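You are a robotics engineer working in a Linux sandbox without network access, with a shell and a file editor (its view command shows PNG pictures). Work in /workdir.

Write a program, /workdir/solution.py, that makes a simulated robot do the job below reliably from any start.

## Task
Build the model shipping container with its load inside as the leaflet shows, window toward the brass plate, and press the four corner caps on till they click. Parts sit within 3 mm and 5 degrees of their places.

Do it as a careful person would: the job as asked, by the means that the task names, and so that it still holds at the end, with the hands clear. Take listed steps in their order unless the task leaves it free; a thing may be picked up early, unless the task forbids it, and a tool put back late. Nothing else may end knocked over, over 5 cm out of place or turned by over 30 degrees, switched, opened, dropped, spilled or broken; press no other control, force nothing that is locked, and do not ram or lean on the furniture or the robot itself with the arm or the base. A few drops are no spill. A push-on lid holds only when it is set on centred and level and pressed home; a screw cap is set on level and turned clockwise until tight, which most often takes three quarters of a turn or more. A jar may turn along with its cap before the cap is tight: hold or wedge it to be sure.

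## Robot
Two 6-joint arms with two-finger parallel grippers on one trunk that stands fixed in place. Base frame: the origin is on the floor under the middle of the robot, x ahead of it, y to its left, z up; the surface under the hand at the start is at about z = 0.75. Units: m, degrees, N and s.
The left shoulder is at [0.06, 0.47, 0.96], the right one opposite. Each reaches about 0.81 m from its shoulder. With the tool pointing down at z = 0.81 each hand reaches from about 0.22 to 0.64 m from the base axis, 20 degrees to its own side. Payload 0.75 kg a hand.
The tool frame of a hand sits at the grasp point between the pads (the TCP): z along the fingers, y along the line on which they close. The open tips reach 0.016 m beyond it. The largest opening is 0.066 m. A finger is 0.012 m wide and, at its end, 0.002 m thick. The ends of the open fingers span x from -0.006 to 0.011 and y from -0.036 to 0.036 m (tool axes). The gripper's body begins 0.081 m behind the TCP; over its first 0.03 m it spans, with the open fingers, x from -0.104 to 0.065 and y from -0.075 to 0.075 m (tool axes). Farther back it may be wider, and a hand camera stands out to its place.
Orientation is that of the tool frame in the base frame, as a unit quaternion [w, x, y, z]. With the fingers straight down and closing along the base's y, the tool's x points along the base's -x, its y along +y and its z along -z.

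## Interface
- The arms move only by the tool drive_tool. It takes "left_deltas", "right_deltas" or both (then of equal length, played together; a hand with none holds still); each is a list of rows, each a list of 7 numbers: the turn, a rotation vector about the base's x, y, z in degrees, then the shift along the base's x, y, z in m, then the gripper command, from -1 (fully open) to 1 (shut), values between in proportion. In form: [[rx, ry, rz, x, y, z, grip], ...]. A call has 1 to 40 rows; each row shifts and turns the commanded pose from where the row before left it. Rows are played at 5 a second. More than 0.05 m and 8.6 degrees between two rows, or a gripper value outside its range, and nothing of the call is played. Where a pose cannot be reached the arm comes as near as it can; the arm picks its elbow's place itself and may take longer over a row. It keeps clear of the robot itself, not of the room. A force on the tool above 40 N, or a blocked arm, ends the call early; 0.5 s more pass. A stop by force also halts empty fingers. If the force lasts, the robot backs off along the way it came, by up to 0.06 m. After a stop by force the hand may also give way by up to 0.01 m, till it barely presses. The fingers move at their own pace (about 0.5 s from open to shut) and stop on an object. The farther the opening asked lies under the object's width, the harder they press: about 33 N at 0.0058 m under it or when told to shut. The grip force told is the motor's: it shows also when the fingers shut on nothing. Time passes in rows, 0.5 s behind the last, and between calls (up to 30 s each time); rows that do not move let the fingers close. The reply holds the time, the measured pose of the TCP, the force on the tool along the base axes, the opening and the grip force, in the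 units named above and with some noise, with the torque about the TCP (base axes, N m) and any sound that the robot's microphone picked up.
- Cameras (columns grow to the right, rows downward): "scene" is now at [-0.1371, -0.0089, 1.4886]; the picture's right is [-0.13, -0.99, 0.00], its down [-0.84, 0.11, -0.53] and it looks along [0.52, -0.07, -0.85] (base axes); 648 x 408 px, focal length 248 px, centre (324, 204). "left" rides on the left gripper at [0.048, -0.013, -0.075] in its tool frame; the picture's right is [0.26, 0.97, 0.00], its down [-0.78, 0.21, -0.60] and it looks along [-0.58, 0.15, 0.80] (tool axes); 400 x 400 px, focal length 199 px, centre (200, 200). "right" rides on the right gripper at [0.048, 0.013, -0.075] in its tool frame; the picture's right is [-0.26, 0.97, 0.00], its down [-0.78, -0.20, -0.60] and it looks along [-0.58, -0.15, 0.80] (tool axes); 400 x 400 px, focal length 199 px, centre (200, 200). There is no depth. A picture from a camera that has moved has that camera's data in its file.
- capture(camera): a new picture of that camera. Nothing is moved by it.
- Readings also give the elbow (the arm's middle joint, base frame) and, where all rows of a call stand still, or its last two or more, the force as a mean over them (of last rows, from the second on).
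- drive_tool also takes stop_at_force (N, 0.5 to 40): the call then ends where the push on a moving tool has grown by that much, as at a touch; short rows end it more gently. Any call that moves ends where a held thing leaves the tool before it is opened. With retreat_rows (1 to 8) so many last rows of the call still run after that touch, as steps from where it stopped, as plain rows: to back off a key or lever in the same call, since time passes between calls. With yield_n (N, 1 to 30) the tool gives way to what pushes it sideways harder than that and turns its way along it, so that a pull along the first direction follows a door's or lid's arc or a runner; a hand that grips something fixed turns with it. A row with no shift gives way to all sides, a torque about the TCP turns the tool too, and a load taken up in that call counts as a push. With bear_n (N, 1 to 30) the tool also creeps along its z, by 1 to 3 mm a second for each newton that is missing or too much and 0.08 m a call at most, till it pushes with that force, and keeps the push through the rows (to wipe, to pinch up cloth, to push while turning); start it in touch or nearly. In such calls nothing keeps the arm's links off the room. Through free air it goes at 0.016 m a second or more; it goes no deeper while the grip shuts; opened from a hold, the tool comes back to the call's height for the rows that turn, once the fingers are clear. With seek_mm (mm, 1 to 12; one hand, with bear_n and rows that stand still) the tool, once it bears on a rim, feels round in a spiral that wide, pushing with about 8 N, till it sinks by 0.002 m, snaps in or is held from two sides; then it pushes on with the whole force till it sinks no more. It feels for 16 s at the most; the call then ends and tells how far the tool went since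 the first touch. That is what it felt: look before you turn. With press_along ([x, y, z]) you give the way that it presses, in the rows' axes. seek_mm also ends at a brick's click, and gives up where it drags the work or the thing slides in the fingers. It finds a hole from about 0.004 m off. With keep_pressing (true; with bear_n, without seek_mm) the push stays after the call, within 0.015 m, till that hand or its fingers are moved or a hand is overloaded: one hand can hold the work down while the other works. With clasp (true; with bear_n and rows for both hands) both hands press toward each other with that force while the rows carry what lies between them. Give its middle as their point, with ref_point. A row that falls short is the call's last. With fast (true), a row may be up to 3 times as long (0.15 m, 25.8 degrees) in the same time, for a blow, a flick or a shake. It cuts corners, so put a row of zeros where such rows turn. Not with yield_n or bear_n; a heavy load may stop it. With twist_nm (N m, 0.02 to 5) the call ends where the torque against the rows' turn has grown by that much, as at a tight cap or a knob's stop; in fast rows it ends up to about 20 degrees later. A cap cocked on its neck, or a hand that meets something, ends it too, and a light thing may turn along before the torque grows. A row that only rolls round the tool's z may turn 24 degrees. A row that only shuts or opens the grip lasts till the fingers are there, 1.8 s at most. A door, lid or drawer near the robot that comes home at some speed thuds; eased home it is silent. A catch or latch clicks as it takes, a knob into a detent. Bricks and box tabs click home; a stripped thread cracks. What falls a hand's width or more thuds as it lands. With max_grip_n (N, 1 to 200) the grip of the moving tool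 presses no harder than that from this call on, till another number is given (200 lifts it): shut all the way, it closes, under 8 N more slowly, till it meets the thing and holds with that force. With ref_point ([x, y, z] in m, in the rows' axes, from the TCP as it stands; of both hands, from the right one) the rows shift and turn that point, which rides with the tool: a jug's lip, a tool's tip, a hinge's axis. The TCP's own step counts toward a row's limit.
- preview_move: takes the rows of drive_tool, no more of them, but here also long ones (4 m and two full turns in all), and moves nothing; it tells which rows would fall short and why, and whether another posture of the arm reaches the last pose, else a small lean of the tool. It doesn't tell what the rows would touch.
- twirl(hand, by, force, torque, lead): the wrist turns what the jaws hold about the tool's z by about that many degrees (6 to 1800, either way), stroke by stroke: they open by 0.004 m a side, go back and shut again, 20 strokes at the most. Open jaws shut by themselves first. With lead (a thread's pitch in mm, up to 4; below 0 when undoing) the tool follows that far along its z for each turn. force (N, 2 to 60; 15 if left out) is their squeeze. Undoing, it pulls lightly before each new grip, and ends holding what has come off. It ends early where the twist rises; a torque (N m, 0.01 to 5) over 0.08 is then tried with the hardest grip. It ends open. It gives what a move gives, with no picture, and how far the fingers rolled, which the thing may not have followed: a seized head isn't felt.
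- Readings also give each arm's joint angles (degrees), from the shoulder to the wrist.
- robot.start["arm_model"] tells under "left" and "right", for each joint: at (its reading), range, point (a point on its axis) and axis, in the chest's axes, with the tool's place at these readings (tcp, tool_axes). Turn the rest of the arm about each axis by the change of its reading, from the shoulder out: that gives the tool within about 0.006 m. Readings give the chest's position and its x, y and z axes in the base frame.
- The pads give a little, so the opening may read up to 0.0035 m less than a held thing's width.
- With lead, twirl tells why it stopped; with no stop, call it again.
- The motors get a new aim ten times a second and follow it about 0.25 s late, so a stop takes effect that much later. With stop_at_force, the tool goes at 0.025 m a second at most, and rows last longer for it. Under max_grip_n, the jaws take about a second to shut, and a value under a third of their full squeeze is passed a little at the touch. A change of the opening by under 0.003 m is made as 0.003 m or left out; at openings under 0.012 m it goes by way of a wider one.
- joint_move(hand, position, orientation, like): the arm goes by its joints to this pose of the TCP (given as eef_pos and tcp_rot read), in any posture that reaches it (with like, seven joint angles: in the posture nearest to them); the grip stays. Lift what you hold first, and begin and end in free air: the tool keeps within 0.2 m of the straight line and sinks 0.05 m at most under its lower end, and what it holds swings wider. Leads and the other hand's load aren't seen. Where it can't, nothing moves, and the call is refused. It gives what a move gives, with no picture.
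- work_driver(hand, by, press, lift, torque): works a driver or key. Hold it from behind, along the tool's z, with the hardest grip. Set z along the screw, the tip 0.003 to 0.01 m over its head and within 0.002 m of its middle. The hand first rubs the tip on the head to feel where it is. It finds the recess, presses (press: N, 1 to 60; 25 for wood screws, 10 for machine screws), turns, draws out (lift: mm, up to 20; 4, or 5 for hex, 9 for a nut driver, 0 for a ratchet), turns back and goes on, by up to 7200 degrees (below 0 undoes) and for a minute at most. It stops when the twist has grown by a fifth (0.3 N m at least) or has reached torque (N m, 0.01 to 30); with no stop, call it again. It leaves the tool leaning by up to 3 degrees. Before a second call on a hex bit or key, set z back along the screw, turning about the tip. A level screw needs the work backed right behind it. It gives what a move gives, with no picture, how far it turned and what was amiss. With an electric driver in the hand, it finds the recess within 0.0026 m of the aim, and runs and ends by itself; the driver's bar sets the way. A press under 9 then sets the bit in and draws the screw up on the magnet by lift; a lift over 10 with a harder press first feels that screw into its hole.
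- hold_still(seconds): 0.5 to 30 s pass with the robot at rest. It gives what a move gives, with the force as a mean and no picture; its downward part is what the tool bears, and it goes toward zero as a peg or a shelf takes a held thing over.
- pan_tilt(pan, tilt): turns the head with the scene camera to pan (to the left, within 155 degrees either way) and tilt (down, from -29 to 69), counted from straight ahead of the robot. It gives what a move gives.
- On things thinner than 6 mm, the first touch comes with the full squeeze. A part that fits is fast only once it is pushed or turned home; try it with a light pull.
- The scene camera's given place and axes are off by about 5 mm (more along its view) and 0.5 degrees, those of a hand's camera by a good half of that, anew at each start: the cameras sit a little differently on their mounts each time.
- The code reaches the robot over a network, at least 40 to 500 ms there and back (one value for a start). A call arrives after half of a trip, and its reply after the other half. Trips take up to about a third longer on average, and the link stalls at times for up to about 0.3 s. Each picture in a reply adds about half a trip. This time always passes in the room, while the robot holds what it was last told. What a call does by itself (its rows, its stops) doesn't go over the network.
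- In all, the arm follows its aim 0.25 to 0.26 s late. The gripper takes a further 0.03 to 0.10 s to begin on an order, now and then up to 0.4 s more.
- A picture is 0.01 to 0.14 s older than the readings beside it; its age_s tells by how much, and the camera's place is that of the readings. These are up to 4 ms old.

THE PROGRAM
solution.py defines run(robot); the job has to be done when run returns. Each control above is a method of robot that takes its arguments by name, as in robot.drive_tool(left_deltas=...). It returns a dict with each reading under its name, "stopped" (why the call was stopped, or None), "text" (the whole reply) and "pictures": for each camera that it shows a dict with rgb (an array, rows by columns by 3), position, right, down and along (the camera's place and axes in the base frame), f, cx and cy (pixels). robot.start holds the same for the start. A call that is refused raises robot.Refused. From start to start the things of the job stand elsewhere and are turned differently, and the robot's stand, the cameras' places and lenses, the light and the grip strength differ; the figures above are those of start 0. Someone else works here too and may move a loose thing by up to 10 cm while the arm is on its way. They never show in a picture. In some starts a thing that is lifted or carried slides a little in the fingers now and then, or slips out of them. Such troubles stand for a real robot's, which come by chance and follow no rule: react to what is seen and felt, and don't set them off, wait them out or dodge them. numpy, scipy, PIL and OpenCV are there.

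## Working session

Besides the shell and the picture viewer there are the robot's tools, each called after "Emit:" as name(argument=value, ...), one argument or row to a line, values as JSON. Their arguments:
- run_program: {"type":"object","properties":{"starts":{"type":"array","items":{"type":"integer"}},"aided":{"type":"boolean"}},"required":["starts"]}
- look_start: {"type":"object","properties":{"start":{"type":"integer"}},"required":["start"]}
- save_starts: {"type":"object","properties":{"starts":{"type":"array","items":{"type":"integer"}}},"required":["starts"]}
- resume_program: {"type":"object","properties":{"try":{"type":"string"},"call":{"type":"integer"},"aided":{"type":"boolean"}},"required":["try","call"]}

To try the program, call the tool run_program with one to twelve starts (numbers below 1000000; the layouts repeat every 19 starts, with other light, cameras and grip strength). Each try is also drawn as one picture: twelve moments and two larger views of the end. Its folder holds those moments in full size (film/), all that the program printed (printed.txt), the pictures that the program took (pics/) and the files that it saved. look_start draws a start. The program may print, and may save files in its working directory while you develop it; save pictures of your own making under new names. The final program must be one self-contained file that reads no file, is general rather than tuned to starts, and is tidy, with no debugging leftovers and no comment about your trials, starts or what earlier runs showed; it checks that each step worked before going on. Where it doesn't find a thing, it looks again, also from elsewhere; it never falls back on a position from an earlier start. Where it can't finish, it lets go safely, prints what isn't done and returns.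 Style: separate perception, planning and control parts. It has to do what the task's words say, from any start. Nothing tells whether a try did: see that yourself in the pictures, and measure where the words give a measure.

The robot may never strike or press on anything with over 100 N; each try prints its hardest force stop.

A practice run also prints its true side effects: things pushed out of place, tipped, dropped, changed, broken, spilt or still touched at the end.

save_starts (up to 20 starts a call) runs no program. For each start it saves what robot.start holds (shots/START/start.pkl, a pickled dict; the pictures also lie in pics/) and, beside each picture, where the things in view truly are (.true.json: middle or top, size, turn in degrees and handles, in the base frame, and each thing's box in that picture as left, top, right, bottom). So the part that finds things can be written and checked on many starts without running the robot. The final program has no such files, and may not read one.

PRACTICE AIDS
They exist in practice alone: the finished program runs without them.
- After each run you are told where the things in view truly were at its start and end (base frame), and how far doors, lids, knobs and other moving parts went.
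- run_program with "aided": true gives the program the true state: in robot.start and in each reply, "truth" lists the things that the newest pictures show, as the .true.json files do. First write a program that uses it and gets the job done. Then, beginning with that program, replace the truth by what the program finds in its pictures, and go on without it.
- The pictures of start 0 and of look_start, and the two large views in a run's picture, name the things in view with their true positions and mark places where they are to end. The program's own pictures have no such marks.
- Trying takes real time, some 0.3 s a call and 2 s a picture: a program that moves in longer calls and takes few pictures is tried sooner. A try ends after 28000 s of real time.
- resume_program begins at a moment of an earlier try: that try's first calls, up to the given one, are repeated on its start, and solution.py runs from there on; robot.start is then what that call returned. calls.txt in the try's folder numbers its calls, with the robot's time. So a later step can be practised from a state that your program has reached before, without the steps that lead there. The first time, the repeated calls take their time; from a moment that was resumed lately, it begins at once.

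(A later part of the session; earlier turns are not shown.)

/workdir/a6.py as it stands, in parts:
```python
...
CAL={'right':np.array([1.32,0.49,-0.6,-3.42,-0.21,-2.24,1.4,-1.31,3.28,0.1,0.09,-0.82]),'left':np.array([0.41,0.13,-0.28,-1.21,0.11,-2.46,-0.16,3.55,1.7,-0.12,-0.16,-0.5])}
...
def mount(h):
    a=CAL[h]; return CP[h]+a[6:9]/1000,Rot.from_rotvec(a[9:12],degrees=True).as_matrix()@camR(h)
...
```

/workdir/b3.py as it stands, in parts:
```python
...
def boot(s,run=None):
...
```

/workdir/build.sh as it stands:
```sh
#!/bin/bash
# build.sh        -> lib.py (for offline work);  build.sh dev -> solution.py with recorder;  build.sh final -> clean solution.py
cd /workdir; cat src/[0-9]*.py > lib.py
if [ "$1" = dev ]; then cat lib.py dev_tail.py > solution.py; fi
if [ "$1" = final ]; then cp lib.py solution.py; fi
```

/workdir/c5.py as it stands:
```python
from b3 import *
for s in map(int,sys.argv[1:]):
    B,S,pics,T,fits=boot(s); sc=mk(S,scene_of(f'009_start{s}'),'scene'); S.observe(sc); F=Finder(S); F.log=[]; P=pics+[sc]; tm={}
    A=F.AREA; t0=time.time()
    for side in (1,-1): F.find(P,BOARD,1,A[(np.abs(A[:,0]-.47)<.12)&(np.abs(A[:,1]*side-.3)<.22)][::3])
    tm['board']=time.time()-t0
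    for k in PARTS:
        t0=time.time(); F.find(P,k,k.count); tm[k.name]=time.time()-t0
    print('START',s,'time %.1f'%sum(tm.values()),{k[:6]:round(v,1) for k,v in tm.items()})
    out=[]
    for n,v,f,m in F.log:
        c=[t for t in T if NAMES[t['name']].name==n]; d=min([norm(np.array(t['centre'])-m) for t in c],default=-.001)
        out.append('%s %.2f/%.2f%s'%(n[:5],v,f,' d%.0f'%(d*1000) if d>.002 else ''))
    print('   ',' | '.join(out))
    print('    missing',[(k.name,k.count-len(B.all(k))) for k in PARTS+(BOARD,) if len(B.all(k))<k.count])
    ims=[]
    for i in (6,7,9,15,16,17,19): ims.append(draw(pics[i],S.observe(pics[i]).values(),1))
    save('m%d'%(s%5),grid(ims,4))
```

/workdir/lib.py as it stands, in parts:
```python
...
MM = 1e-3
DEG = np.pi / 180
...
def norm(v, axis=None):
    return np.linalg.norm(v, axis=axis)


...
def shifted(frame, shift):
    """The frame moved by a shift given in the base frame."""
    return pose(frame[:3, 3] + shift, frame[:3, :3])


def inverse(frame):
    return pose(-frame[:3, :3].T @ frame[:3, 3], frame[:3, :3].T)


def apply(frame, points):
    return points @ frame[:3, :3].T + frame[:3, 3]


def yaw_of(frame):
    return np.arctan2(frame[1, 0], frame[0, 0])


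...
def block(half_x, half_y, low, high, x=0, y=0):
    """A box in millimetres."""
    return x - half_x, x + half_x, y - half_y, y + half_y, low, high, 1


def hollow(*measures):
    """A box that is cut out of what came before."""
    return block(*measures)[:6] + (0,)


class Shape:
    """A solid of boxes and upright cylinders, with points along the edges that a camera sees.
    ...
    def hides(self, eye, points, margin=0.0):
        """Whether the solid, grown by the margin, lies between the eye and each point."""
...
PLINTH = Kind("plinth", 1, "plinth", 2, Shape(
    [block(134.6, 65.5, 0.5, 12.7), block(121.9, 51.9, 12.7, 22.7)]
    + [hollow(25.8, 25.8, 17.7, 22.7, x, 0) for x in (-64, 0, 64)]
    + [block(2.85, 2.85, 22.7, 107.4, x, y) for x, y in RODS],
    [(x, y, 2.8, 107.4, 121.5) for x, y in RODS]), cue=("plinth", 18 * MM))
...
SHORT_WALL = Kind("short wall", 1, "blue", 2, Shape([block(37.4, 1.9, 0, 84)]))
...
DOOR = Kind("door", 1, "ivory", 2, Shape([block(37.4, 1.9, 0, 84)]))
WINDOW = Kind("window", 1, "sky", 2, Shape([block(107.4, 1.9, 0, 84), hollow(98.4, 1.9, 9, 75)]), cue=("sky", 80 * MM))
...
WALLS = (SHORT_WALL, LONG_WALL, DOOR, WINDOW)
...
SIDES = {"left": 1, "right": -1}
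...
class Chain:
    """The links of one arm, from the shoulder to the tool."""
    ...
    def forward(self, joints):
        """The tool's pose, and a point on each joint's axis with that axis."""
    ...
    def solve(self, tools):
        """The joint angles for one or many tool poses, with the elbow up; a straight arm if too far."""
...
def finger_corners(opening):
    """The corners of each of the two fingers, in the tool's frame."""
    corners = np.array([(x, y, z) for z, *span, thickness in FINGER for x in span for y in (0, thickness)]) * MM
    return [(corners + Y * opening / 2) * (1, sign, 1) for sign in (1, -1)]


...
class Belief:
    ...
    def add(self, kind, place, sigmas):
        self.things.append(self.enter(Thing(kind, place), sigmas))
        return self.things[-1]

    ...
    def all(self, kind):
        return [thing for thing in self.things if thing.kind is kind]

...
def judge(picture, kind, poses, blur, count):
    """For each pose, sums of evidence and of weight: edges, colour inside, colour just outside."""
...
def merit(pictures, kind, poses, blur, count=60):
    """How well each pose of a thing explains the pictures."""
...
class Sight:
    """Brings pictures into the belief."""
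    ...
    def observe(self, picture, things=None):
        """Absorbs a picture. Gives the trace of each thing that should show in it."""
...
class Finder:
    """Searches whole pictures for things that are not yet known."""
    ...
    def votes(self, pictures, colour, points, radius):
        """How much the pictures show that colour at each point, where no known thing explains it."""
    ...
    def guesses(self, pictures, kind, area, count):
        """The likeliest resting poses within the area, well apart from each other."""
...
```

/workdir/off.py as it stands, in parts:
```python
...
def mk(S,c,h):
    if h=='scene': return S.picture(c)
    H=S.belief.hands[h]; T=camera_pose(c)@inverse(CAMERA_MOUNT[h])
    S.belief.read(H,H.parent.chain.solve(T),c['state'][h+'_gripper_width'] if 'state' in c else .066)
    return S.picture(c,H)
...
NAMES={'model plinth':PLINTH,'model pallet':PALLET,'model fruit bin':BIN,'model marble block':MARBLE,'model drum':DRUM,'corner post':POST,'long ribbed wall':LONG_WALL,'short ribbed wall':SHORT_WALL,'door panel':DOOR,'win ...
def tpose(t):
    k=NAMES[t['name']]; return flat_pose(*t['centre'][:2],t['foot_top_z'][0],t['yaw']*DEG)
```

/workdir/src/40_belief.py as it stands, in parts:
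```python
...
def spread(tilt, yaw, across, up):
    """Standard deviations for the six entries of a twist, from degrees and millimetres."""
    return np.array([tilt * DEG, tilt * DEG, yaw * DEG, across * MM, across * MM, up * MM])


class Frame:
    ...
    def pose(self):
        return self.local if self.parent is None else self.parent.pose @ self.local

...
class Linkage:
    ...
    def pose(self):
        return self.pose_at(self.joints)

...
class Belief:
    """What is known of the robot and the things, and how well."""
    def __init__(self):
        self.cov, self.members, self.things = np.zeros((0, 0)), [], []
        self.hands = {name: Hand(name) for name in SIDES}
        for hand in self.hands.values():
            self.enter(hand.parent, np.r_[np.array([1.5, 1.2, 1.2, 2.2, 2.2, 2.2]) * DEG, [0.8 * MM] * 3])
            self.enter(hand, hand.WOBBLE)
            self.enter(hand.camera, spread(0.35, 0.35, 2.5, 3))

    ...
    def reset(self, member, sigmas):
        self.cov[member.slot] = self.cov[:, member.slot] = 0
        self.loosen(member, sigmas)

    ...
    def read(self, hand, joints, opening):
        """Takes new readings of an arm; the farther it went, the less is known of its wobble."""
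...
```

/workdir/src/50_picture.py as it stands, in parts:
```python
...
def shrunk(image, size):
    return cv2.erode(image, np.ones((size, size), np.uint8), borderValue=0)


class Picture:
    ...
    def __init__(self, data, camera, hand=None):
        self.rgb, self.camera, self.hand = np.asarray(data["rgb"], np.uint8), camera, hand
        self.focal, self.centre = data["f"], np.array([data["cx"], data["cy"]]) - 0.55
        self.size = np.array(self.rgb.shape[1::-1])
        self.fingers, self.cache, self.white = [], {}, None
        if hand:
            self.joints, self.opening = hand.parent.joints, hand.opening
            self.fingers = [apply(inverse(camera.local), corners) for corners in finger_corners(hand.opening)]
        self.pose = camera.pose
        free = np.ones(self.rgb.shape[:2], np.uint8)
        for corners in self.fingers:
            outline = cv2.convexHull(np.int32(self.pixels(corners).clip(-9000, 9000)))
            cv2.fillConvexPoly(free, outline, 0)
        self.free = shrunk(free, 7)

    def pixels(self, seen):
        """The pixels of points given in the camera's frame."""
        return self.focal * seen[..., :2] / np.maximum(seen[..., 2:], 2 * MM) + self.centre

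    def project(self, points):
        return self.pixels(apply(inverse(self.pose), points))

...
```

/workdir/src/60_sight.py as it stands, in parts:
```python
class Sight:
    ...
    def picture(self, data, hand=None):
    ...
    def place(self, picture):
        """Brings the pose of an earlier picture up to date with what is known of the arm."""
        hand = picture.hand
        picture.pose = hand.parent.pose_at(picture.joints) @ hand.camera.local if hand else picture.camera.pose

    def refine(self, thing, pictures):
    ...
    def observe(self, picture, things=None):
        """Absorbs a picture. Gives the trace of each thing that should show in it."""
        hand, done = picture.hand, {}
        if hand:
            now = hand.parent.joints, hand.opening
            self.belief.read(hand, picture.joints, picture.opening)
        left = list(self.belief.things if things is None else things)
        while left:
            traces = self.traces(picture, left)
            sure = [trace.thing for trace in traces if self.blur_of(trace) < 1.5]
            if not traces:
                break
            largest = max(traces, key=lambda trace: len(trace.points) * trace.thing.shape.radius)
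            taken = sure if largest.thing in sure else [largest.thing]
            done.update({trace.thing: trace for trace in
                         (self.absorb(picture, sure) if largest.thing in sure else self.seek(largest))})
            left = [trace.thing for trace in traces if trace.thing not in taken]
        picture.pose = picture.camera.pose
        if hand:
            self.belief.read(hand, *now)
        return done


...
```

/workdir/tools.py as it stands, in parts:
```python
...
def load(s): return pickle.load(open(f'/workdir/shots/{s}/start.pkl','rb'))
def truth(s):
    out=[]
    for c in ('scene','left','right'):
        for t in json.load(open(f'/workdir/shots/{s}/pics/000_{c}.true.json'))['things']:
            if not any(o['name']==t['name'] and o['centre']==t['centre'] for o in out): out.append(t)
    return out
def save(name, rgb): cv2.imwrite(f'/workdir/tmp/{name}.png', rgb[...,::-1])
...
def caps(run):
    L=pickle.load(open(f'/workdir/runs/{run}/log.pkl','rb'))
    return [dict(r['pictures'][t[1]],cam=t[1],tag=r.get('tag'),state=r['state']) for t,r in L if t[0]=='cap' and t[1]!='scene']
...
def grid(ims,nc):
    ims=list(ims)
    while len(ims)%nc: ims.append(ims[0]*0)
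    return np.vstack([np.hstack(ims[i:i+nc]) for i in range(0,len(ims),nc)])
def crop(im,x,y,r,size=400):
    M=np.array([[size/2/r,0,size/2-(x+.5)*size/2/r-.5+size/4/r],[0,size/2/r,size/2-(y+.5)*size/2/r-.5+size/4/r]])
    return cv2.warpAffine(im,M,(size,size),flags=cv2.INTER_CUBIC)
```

View /workdir/tmp/a.png

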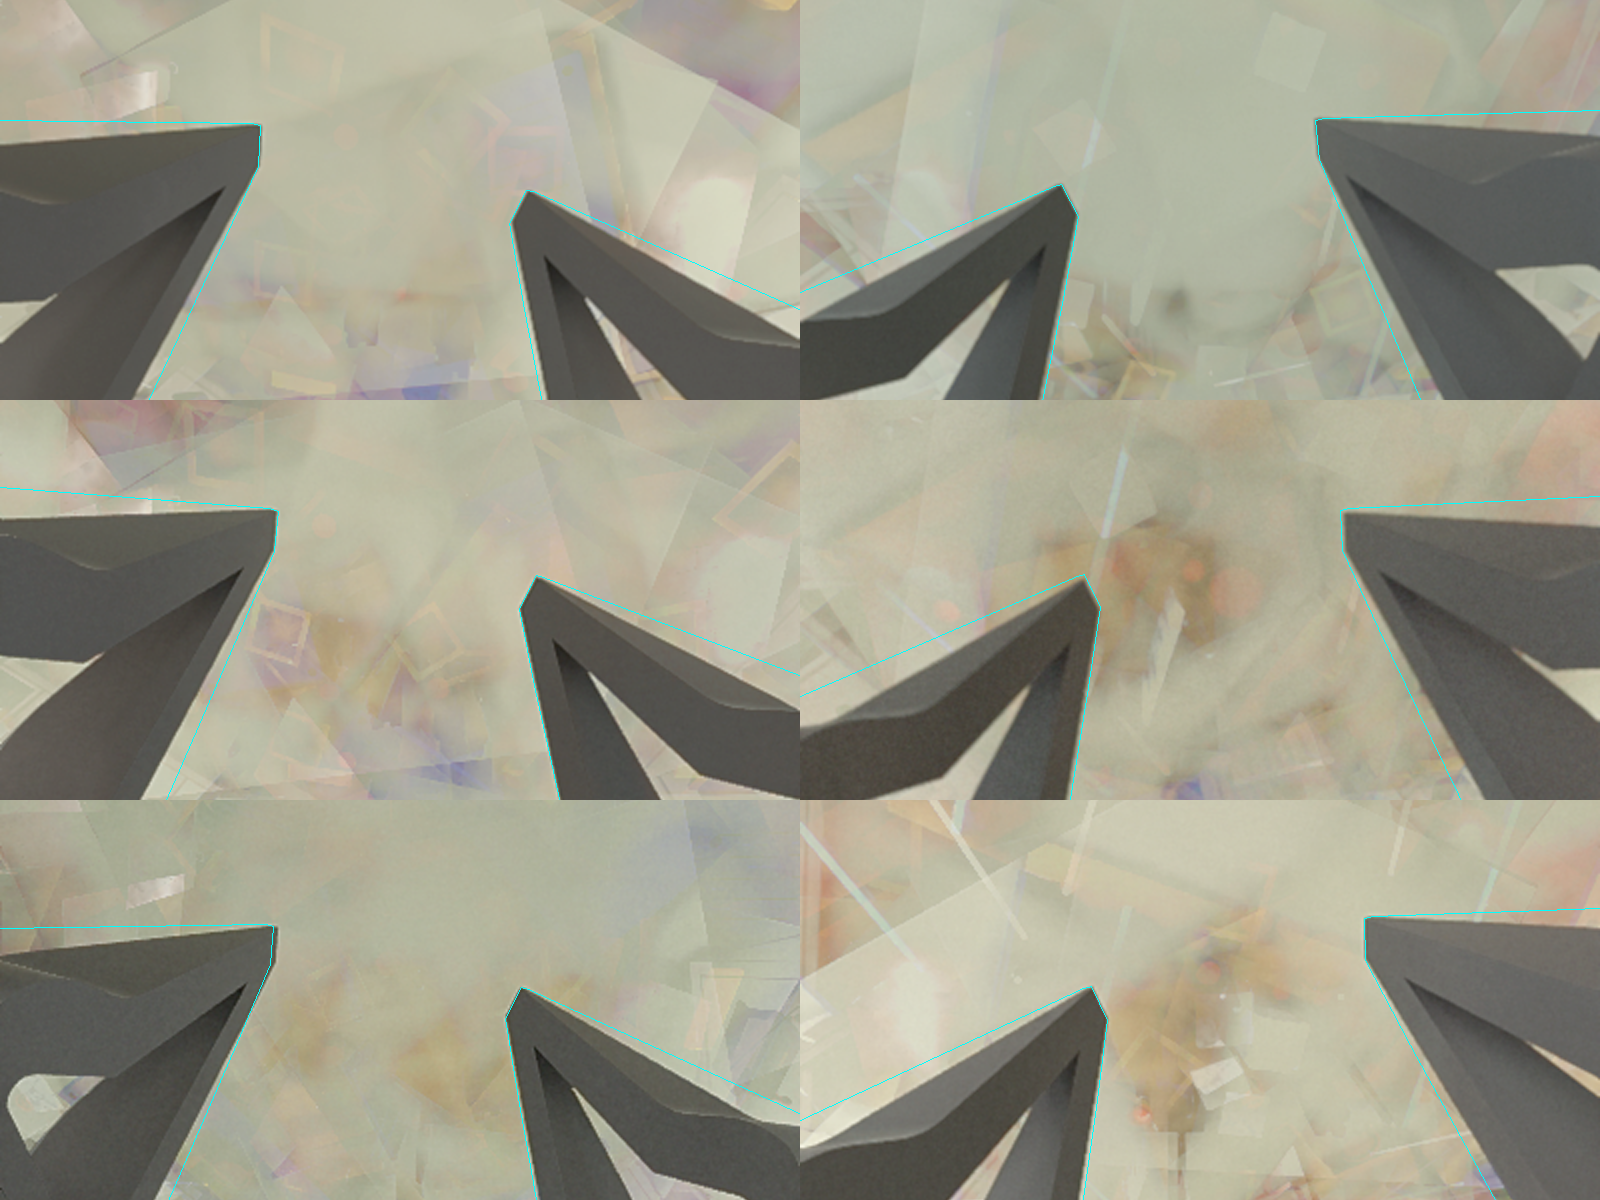

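```bash
cd /workdir && python - <<'E'
p='src/50_picture.py'; s=open(p).read()
a=s.index('        self.fingers, self.cache, self.white = [], {}, None'); b=s.index('    def pixels(self, seen):')
s=s[:a]+'''        self.fingers, self.cache, self.white, self.mount = [], {}, None, np.eye(4)
        self.pose, self.free = camera.pose, shrunk(np.ones(self.rgb.shape[:2], np.uint8), 7)
        if hand:
            self.joints, self.opening = hand.parent.joints, hand.opening
            self.mask_fingers()

    def mask_fingers(self):
        """Marks what the fingers hide, anew whenever the camera's mount is known better."""
        if self.hand and norm(self.mount[:3, 3] - self.camera.local[:3, 3]) > 0.5 * MM:
            self.mount, self.cache = self.camera.local, {}
            self.fingers = [apply(inverse(self.mount), corners) for corners in finger_corners(self.opening)]
            free = np.ones(self.rgb.shape[:2], np.uint8)
            for corners in self.fingers:
                cv2.fillConvexPoly(free, cv2.convexHull(np.int32(self.pixels(corners).clip(-9000, 9000))), 0)
            self.free = shrunk(free, 7)

'''+s[b:]
open(p,'w').write(s)
p='src/60_sight.py'; s=open(p).read()
s=s.replace('''        hand = picture.hand
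        picture.pose = hand.parent''','''        hand = picture.hand
        picture.mask_fingers()
        picture.pose = hand.parent''')
s=s.replace('''        hand, done = picture.hand, {}
''','''        hand, done = picture.hand, {}
        picture.mask_fingers()
''')
open(p,'w').write(s)
p='src/40_belief.py'; s=open(p).read()
s=s.replace('[0.8 * MM] * 3','[1.2 * MM] * 3')
open(p,'w').write(s)
E
./build.sh; cat > c6.py <<'E'
from b3 import *
s=0
B,S,pics,T,fits=boot(s); F=Finder(S)
for p in pics: S.place(p)
t=[t for t in T if 'window' in t['name']][0]; P=tpose(t)
for b in (2.5,1): print([np.round(sum(judge(p,WINDOW,P[None],b,60) for p in pics[10:])[:,0],2)],merit(pics,WINDOW,P[None],b))
print(F.votes(pics,'sky',apply(P,np.array([[0,y,.08] for y in (-.004,-.002,0,.002,.004)])),.1))
print([(g[:3,3],yaw_of(g)/DEG) for g in F.guesses(pics,WINDOW,F.AREA,4)],P[:3,3])
C=caps('005_start13'); print(len(C),[ (i,c['tag']) for i,c in enumerate(C)][::6])
E
python c6.py; cat b2.py | head -60
```

```text
[array([ 8.58, 10.05,  8.44, 14.8 ,  0.4 ,  7.18], dtype=float32)] [1.05]
[array([ 5.05, 10.05,  8.44, 14.8 ,  0.4 ,  7.18], dtype=float32)] [0.72]
[0.42 0.95 0.95 0.97 0.65]
[(array([ 0.56, -0.36,  0.75]), np.float64(90.0)), (array([ 0.56, -0.34,  0.75]), np.float64(90.0)), (array([ 0.56, -0.38,  0.75]), np.float64(90.0)), (array([ 0.56, -0.4 ,  0.75]), np.float64(90.0))] [ 0.56 -0.35  0.75]
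100 [(0, 'plinth'), (6, 'plinth'), (12, 'plinth'), (18, 'plinth'), (24, 'pallet'), (30, 'bin'), (36, 'door'), (42, 'window'), (48, 'cap'), (54, 'marble'), (60, 'plinth'), (66, 'plinth'), (72, 'plinth'), (78, 'plinth'), (84, 'short'), (90, 'pallet'), (96, 'post')]
from off import *
import sys, collections
C=caps('005_start13'); B=Belief(); S=Sight(B)
T=truth(13)
pl=B.add(PLINTH,tpose([t for t in T if 'plinth' in t['name']][0]),spread(.03,.4,.4,.1))
from a6 import CAL
for h,H in B.hands.items():
    H.parent.errors[:6]=CAL[h][:6]*DEG; H.camera.local=shifted(H.camera.local,CAL[h][6:9]*MM)
    B.reset(H.parent,np.r_[[.5*DEG]*6,[.8*MM]*3]); B.reset(H.camera,spread(.4,.4,1,1))
pics=[mk(S,c,c['cam']) for c in C]
for i in list(range(24))+list(range(56,80)): S.observe(pics[i])
for h,H in B.hands.items(): print(h,H.parent.errors[:6]/DEG,H.parent.errors[6:]/MM,twist_between(CAMERA_MOUNT[h],H.camera.local)/spread(1,1,1,1))
for t in T:
    if 'plinth' in t['name'] or t['tilt'] not in(0,): continue
    B.add(NAMES[t['name']],tpose(t),spread(.1,1,1,.1))
B.add(ROOF,flat_pose(.611,.233,.762,-1*DEG),spread(.05,1,2,.1))
B.add(BOARD,flat_pose(.483,-.35,.75,0),spread(.02,1,3,.1)); B.add(BOARD,flat_pose(.483,.231,.75,-3*DEG),spread(.02,1,3,.1))
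for x,y in ((.3735,-.3695),(.3695,-.4245),(.4305,.2745)): B.add(CAP,flat_pose(x,y,.762,0),spread(.1,1,2,.1))
for i in range(100): S.observe(pics[i],B.things[1:])
acc=collections.defaultdict(lambda:[np.zeros((2,2)),np.zeros(2),0]); ims={}
for i,pic in enumerate(pics):
    r=S.observe(pic); ims[i]=draw(pic,r.values(),2)
    for th,t in r.items():
        if t.pixel>(1.4 if th.kind in (BOARD,LONG_WALL) else 1.0)*MM: continue
        t.locate(); off,cl=t.match(2.5)
        for p,tg,row,o,c,cr in zip(t.points,t.tangents,t.rows,off,cl,t.crowded):
            if cr: continue
            a=np.abs(tg).argmax(); q=np.abs(p)/MM
            if th.kind in (DRUM,CAP):
                u=unit(p*[1,1,0]); key=(th.kind.name,'side') if a==2 else (th.kind.name,'ring',round(q[2],1)); j=np.array([row[3:]@u,row[5]])
            elif abs(tg[a])<.999 or (th.kind is PLINTH and p[2]>.1071): continue
            elif a==2:
                j=row[3:5]*np.sign(p[:2]); k=(round(q[0],1),round(q[1],1))
                if th.kind.folds==4 and k[0]<k[1]: k=k[::-1]; j=j[::-1]
                key=(th.kind.name,'vert',*k)
            else:
                b=1-a; j=np.array([row[3+b]*np.sign(p[b]),row[5]]); key=(th.kind.name,'xy'[b] if th.kind.folds!=4 else 'h',round(q[b],1),round(q[2],1))
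            w=c/(1+(o/1.2)**2); A=acc[key]; A[0]+=w*np.outer(j,j)*MM*MM; A[1]+=w*j*o*MM; A[2]+=w
for k in sorted(acc):
    A,b,n=acc[k]
    if n>25: print(*k,' n',int(n),np.linalg.solve(A+3*np.eye(2),b),(np.sqrt(np.diag(np.linalg.inv(A+3*np.eye(2))))*1.5))
for th in B.things: print(th.kind.name,th.pose[:3,3]*1000,round(yaw_of(th.pose)/DEG,1),end='; ')
pickle.dump(ims,open('tmp/ims.pkl','wb'))
```

```bash
cd /workdir && cat > c8.py <<'E'
from off import *
C=caps('005_start13'); B=Belief(); S=Sight(B)
T=truth(13)
pl=B.add(PLINTH,tpose([t for t in T if 'plinth' in t['name']][0]),spread(.03,.4,.4,.1))
from a6 import CAL
for h,H in B.hands.items():
    H.parent.errors[:6]=CAL[h][:6]*DEG; H.camera.local=shifted(H.camera.local,CAL[h][6:9]*MM)
    B.reset(H.parent,np.r_[[.5*DEG]*6,[.8*MM]*3]); B.reset(H.camera,spread(.4,.4,1,1))
pics=[mk(S,c,c['cam']) for c in C]
for i in list(range(24))+list(range(56,80)): S.observe(pics[i])
for t in T:
    if NAMES[t['name']] in WALLS: B.add(NAMES[t['name']],tpose(t),spread(1,1,1,.1))
for i in list(range(36,48))+list(range(84,90)): S.observe(pics[i])
def rack(k,short=15,w=7.5,gap=2.5,top=18):
    return Shape([block(k.shape.high[0]/MM-short,w,8,top),hollow(k.shape.high[0]/MM-short,gap,8,top)])
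if __name__=='__main__':
  ims=[]
  for i in (36,37,38,39,42,44,84,85,86):
    p=pics[i]; S.place(p); th=B.all({'door':DOOR,'window':WINDOW,'short':SHORT_WALL}[C[i]['tag']])[0]
    c=p.project(apply(th.pose,np.array([[0,0,.02]])))[0]; r=70
    im=crop(gam(p.rgb,.7),*c,r,520)
    for w in B.things[1:]:
        R=rack(w.kind); P=R.marks[:,0]; eye=apply(inverse(w.pose),p.pose[:3,3]); P=P[~R.hides(eye,P)&~w.shape.hides(eye,P)]
        for x,y in (p.project(apply(w.pose,P))-c)*260/r+260: cv2.circle(im,(int(x),int(y)),1,(255,0,0),-1)
    ims.append(im)
  save('a',grid(ims,3))
E
python c8.py
```

```text
Traceback (most recent call last):
  File "/workdir/c8.py", line 19, in <module>
    p=pics[i]; S.place(p); th=B.all({'door':DOOR,'window':WINDOW,'short':SHORT_WALL}[C[i]['tag']])[0]
                                    ~~~~~~~~~~~~~~~~~~~~~~~~~~~~~~~~~~~~~~~~~~~~~~~~^^^^^^^^^^^^^
KeyError: 'drum'
```

View /workdir/tmp/a.png

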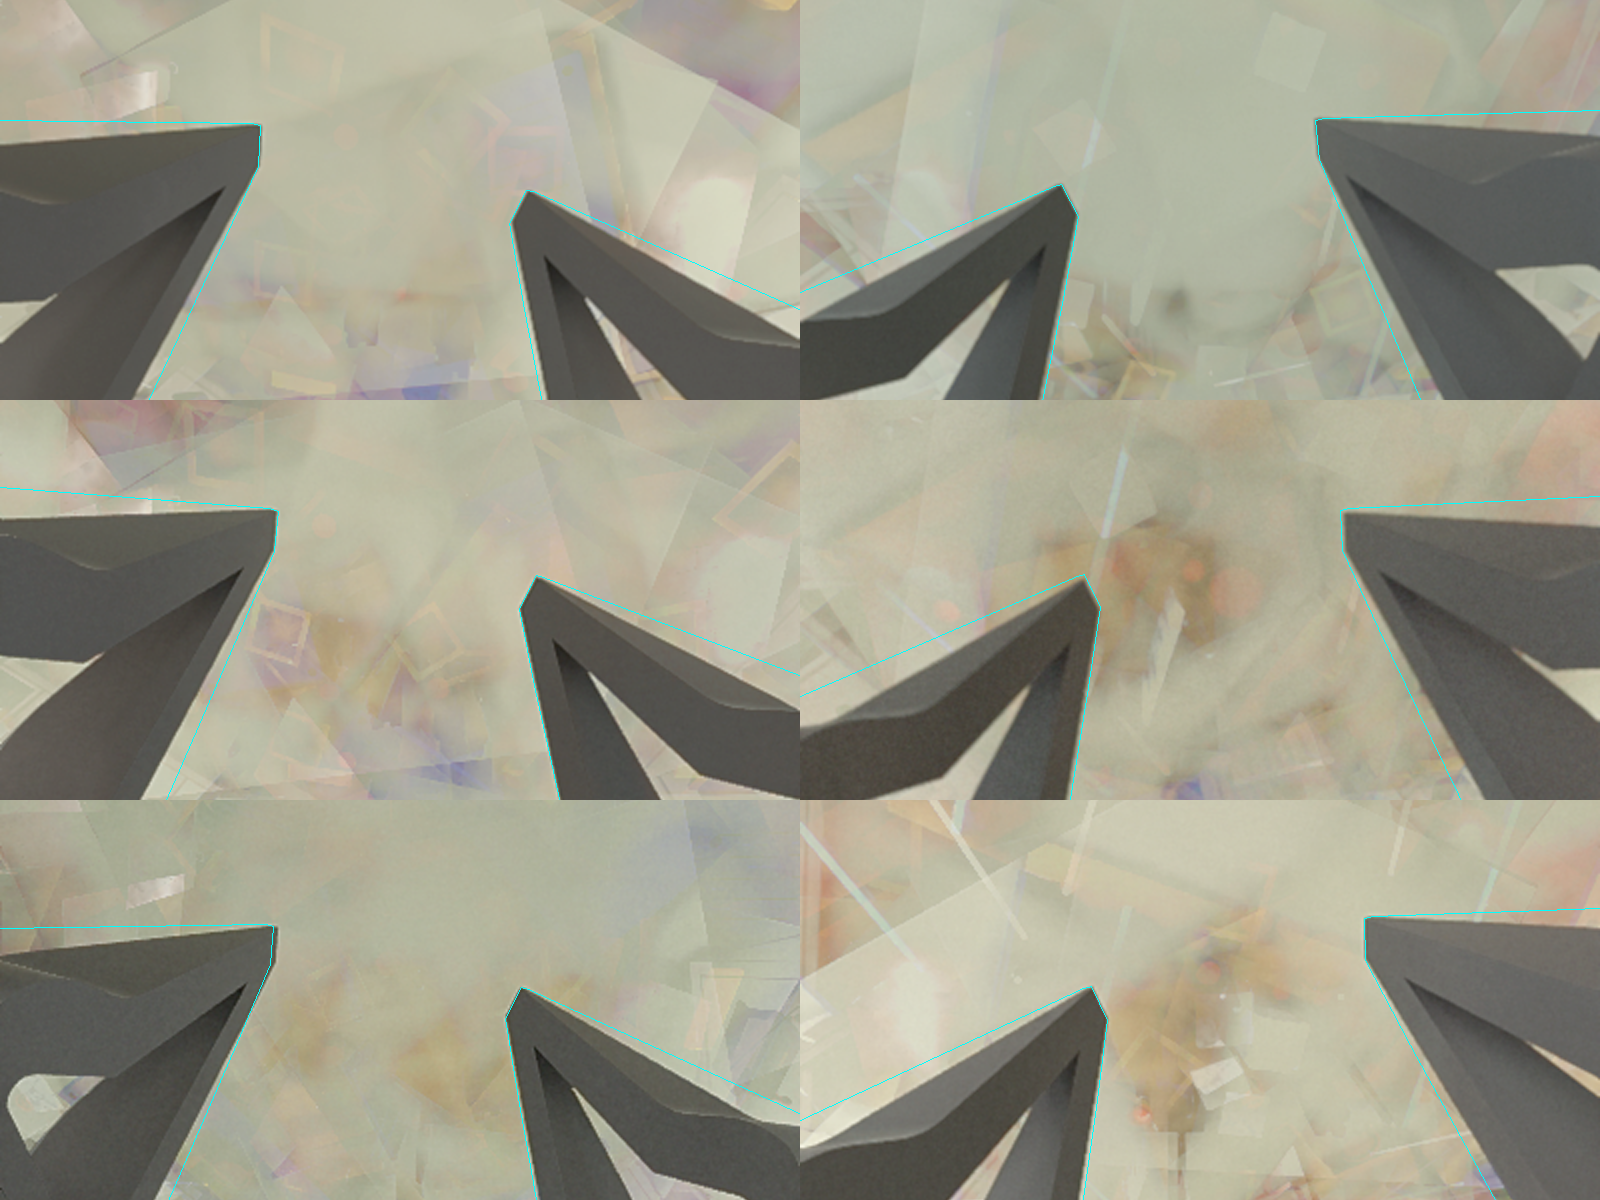

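```bash
cd /workdir && python - <<'E'
s=open('c8.py').read()
s=s.replace("for i in list(range(36,48))+list(range(84,90)): S.observe(pics[i])","I=[i for i,c in enumerate(C) if c['tag'] in ('door','window','short')]\nfor i in I: S.observe(pics[i])")
s=s.replace("for i in (36,37,38,39,42,44,84,85,86):","for i in I[:12]:").replace("grid(ims,3)","grid(ims,4)").replace("r,520","r,420").replace("260","210")
open('c8.py','w').write(s)
E
python c8.py && echo ok
```

```text
ok
```

View /workdir/tmp/a.png

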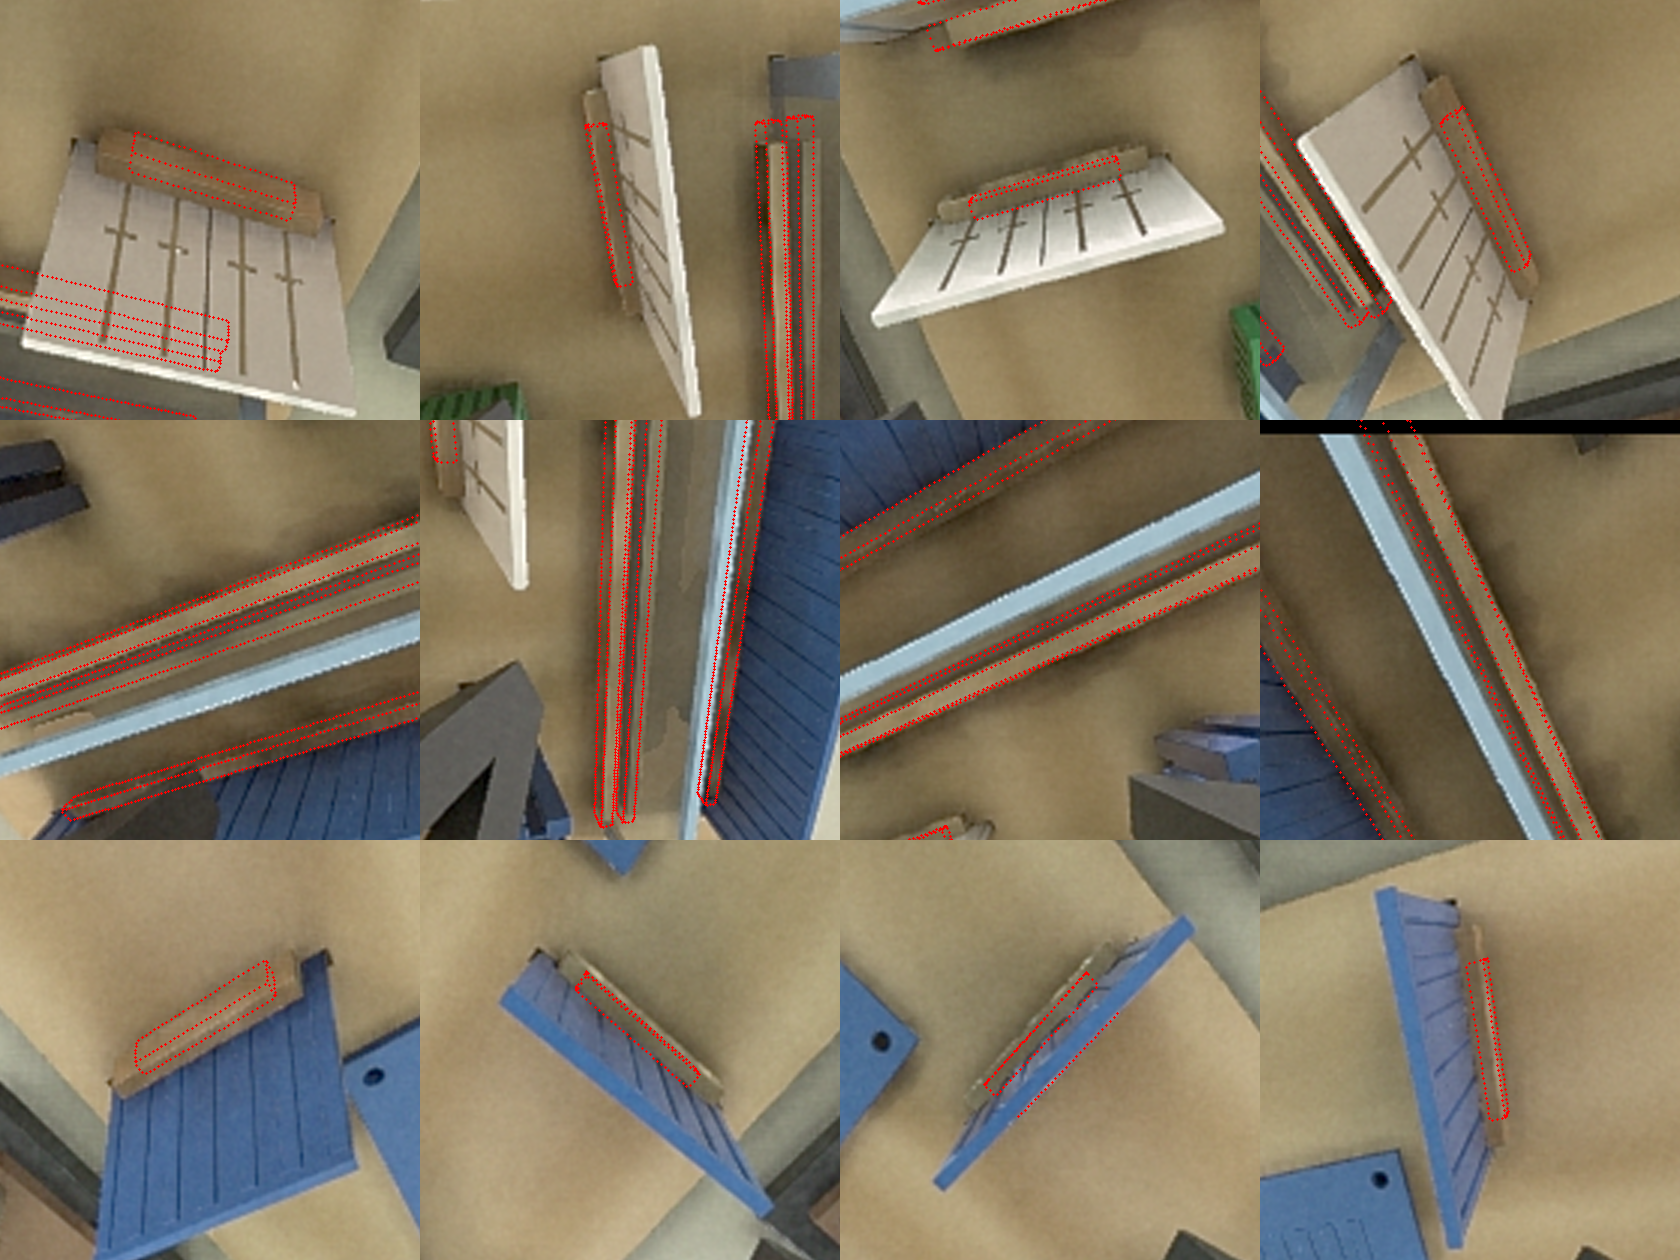

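```bash
cd /workdir
cat > c9.py <<'E'
from off import *
import glob
ch={h:Chain(SIDES[h]) for h in SIDES}
def rp(r,h):
    q=r[h+'_tcp_rot']; return pose(r[h+'_eef_pos'],Rotation.from_quat([*q[1:],q[0]]).as_matrix())
D=[]
for f in sorted(glob.glob('runs/*/log.pkl')):
    L=pickle.load(open(f,'rb')); prev={}
    for t,r in L:
        if t[0]=='go':
            h=t[1]; qc=ch[h].solve(pose(t[2],t[3])); q=ch[h].solve(rp(r,h)); T,pts,ax=ch[h].forward(q)
            J=np.c_[np.cross(ax,T[:3,3]-pts),ax]; tau=J@np.r_[r[h+'_contact_force'],r[h+'_moment']]
            if h in prev and not r['stopped']: D.append((int(f[5:8]),SIDES[h],*q,*(q-qc),*tau,*(q-prev[h])))
            prev[h]=q; last=r
print({k:v for k,v in last.items() if k not in('pictures',)})
D=np.array(D); print(len(D),np.unique(D[:,0],return_counts=True)); np.save('tmp/dyn.npy',D)
import matplotlib; 
E
python c9.py; python - <<'E'
import numpy as np,cv2
D=np.load('/workdir/tmp/dyn.npy'); ims=[]
for j in range(6):
    x=np.degrees(D[:,8+j]); y=D[:,14+j]; im=np.full((400,500,3),255,np.uint8)
    xs=(x-x.min())/np.ptp(x)*480+10; ys=390-(y-y.min())/np.ptp(y)*380
    for a,b,d in zip(xs,ys,D[:,20+j]): cv2.circle(im,(int(a),int(b)),2,(255,0,0) if d>0 else (0,0,255),-1)
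    cv2.putText(im,'j%d x %.2f..%.2f deg  y %.2f..%.2f Nm'%(j,x.min(),x.max(),y.min(),y.max()),(5,15),0,.5,(0,0,0)); ims.append(im)
cv2.imwrite('/workdir/tmp/a.png',np.vstack([np.hstack(ims[:3]),np.hstack(ims[3:])]))
E
```

```text
{'stopped': None, 'text': "clock: 110.8\nleft_eef_pos: [0.4067, 0.4328, 0.9683]\nleft_tcp_rot: [-0.061, 0.649, 0.756, -0.063]\nleft_contact_force: [0.5, -0.6, 0.2]\nleft_moment: [-0.02, -0.01, 0.0]\nleft_gripper_width: 0.0661\nleft_finger_force: 0.1\nleft_joint angles: [5.1, 6.9, 0.0, 99.6, 1.7, 83.4, -76.6]\nleft_elbow: [0.1548, 0.461, 1.251]\nright_eef_pos: [0.4091, -0.4331, 0.966]\nright_tcp_rot: [-0.063, -0.65, 0.754, 0.066]\nright_contact_force: [3.6, -0.6, 1.0]\nright_moment: [0.0, 0.11, 0.02]\nright_gripper_width: 0.0661\nright_finger_force: 0.0\nright_joint angles: [5.0, 7.8, 0.0, 99.1, 1.9, 83.5, -77.0]\nright_elbow: [0.1589, -0.4609, 1.2491]\nright joints allow a turn about the tool's z of: [250.0, -90.0]\nchest position: [0.0, 0.0001, 0.96]\nchest axes: [[1.0, 0.0, 0.0], [0.0, 1.0, 0.0], [0.0, 0.0, 1.0]]\nhead pan, tilt: [-6.3, 53.8]", 'clock': 110.8, 'left_eef_pos': [0.4067, 0.4328, 0.9683], 'left_tcp_rot': [-0.061, 0.649, 0.756, -0.063], 'left_contact_force': [0.5, -0.6, 0.2], 'left_moment': [-0.02, -0.01, 0.0], 'left_gripper_width': 0.0661, 'left_finger_force': 0.1, 'left_joint angles': [5.1, 6.9, 0.0, 99.6, 1.7, 83.4, -76.6], 'left_elbow': [0.1548, 0.461, 1.251], 'right_eef_pos': [0.4091, -0.4331, 0.966], 'right_tcp_rot': [-0.063, -0.65, 0.754, 0.066], 'right_contact_force': [3.6, -0.6, 1.0], 'right_moment': [0.0, 0.11, 0.02], 'right_gripper_width': 0.0661, 'right_finger_force': 0.0, 'right_joint angles': [5.0, 7.8, 0.0, 99.1, 1.9, 83.5, -77.0], 'right_elbow': [0.1589, -0.4609, 1.2491], "right joints allow a turn about the tool's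 z of": [250.0, -90.0], 'chest position': [0.0, 0.0001, 0.96], 'chest axes': [[1.0, 0.0, 0.0], [0.0, 1.0, 0.0], [0.0, 0.0, 1.0]], 'head pan, tilt': [-6.3, 53.8]}
869 (array([3., 4., 5., 6., 8., 9.]), array([  9,  99, 322,  91,  84, 264]))Traceback (most recent call last):
  File "/workdir/c9.py", line 17, in <module>
    import matplotlib;
    ^^^^^^^^^^^^^^^^^
ModuleNotFoundError: No module named 'matplotlib'
```

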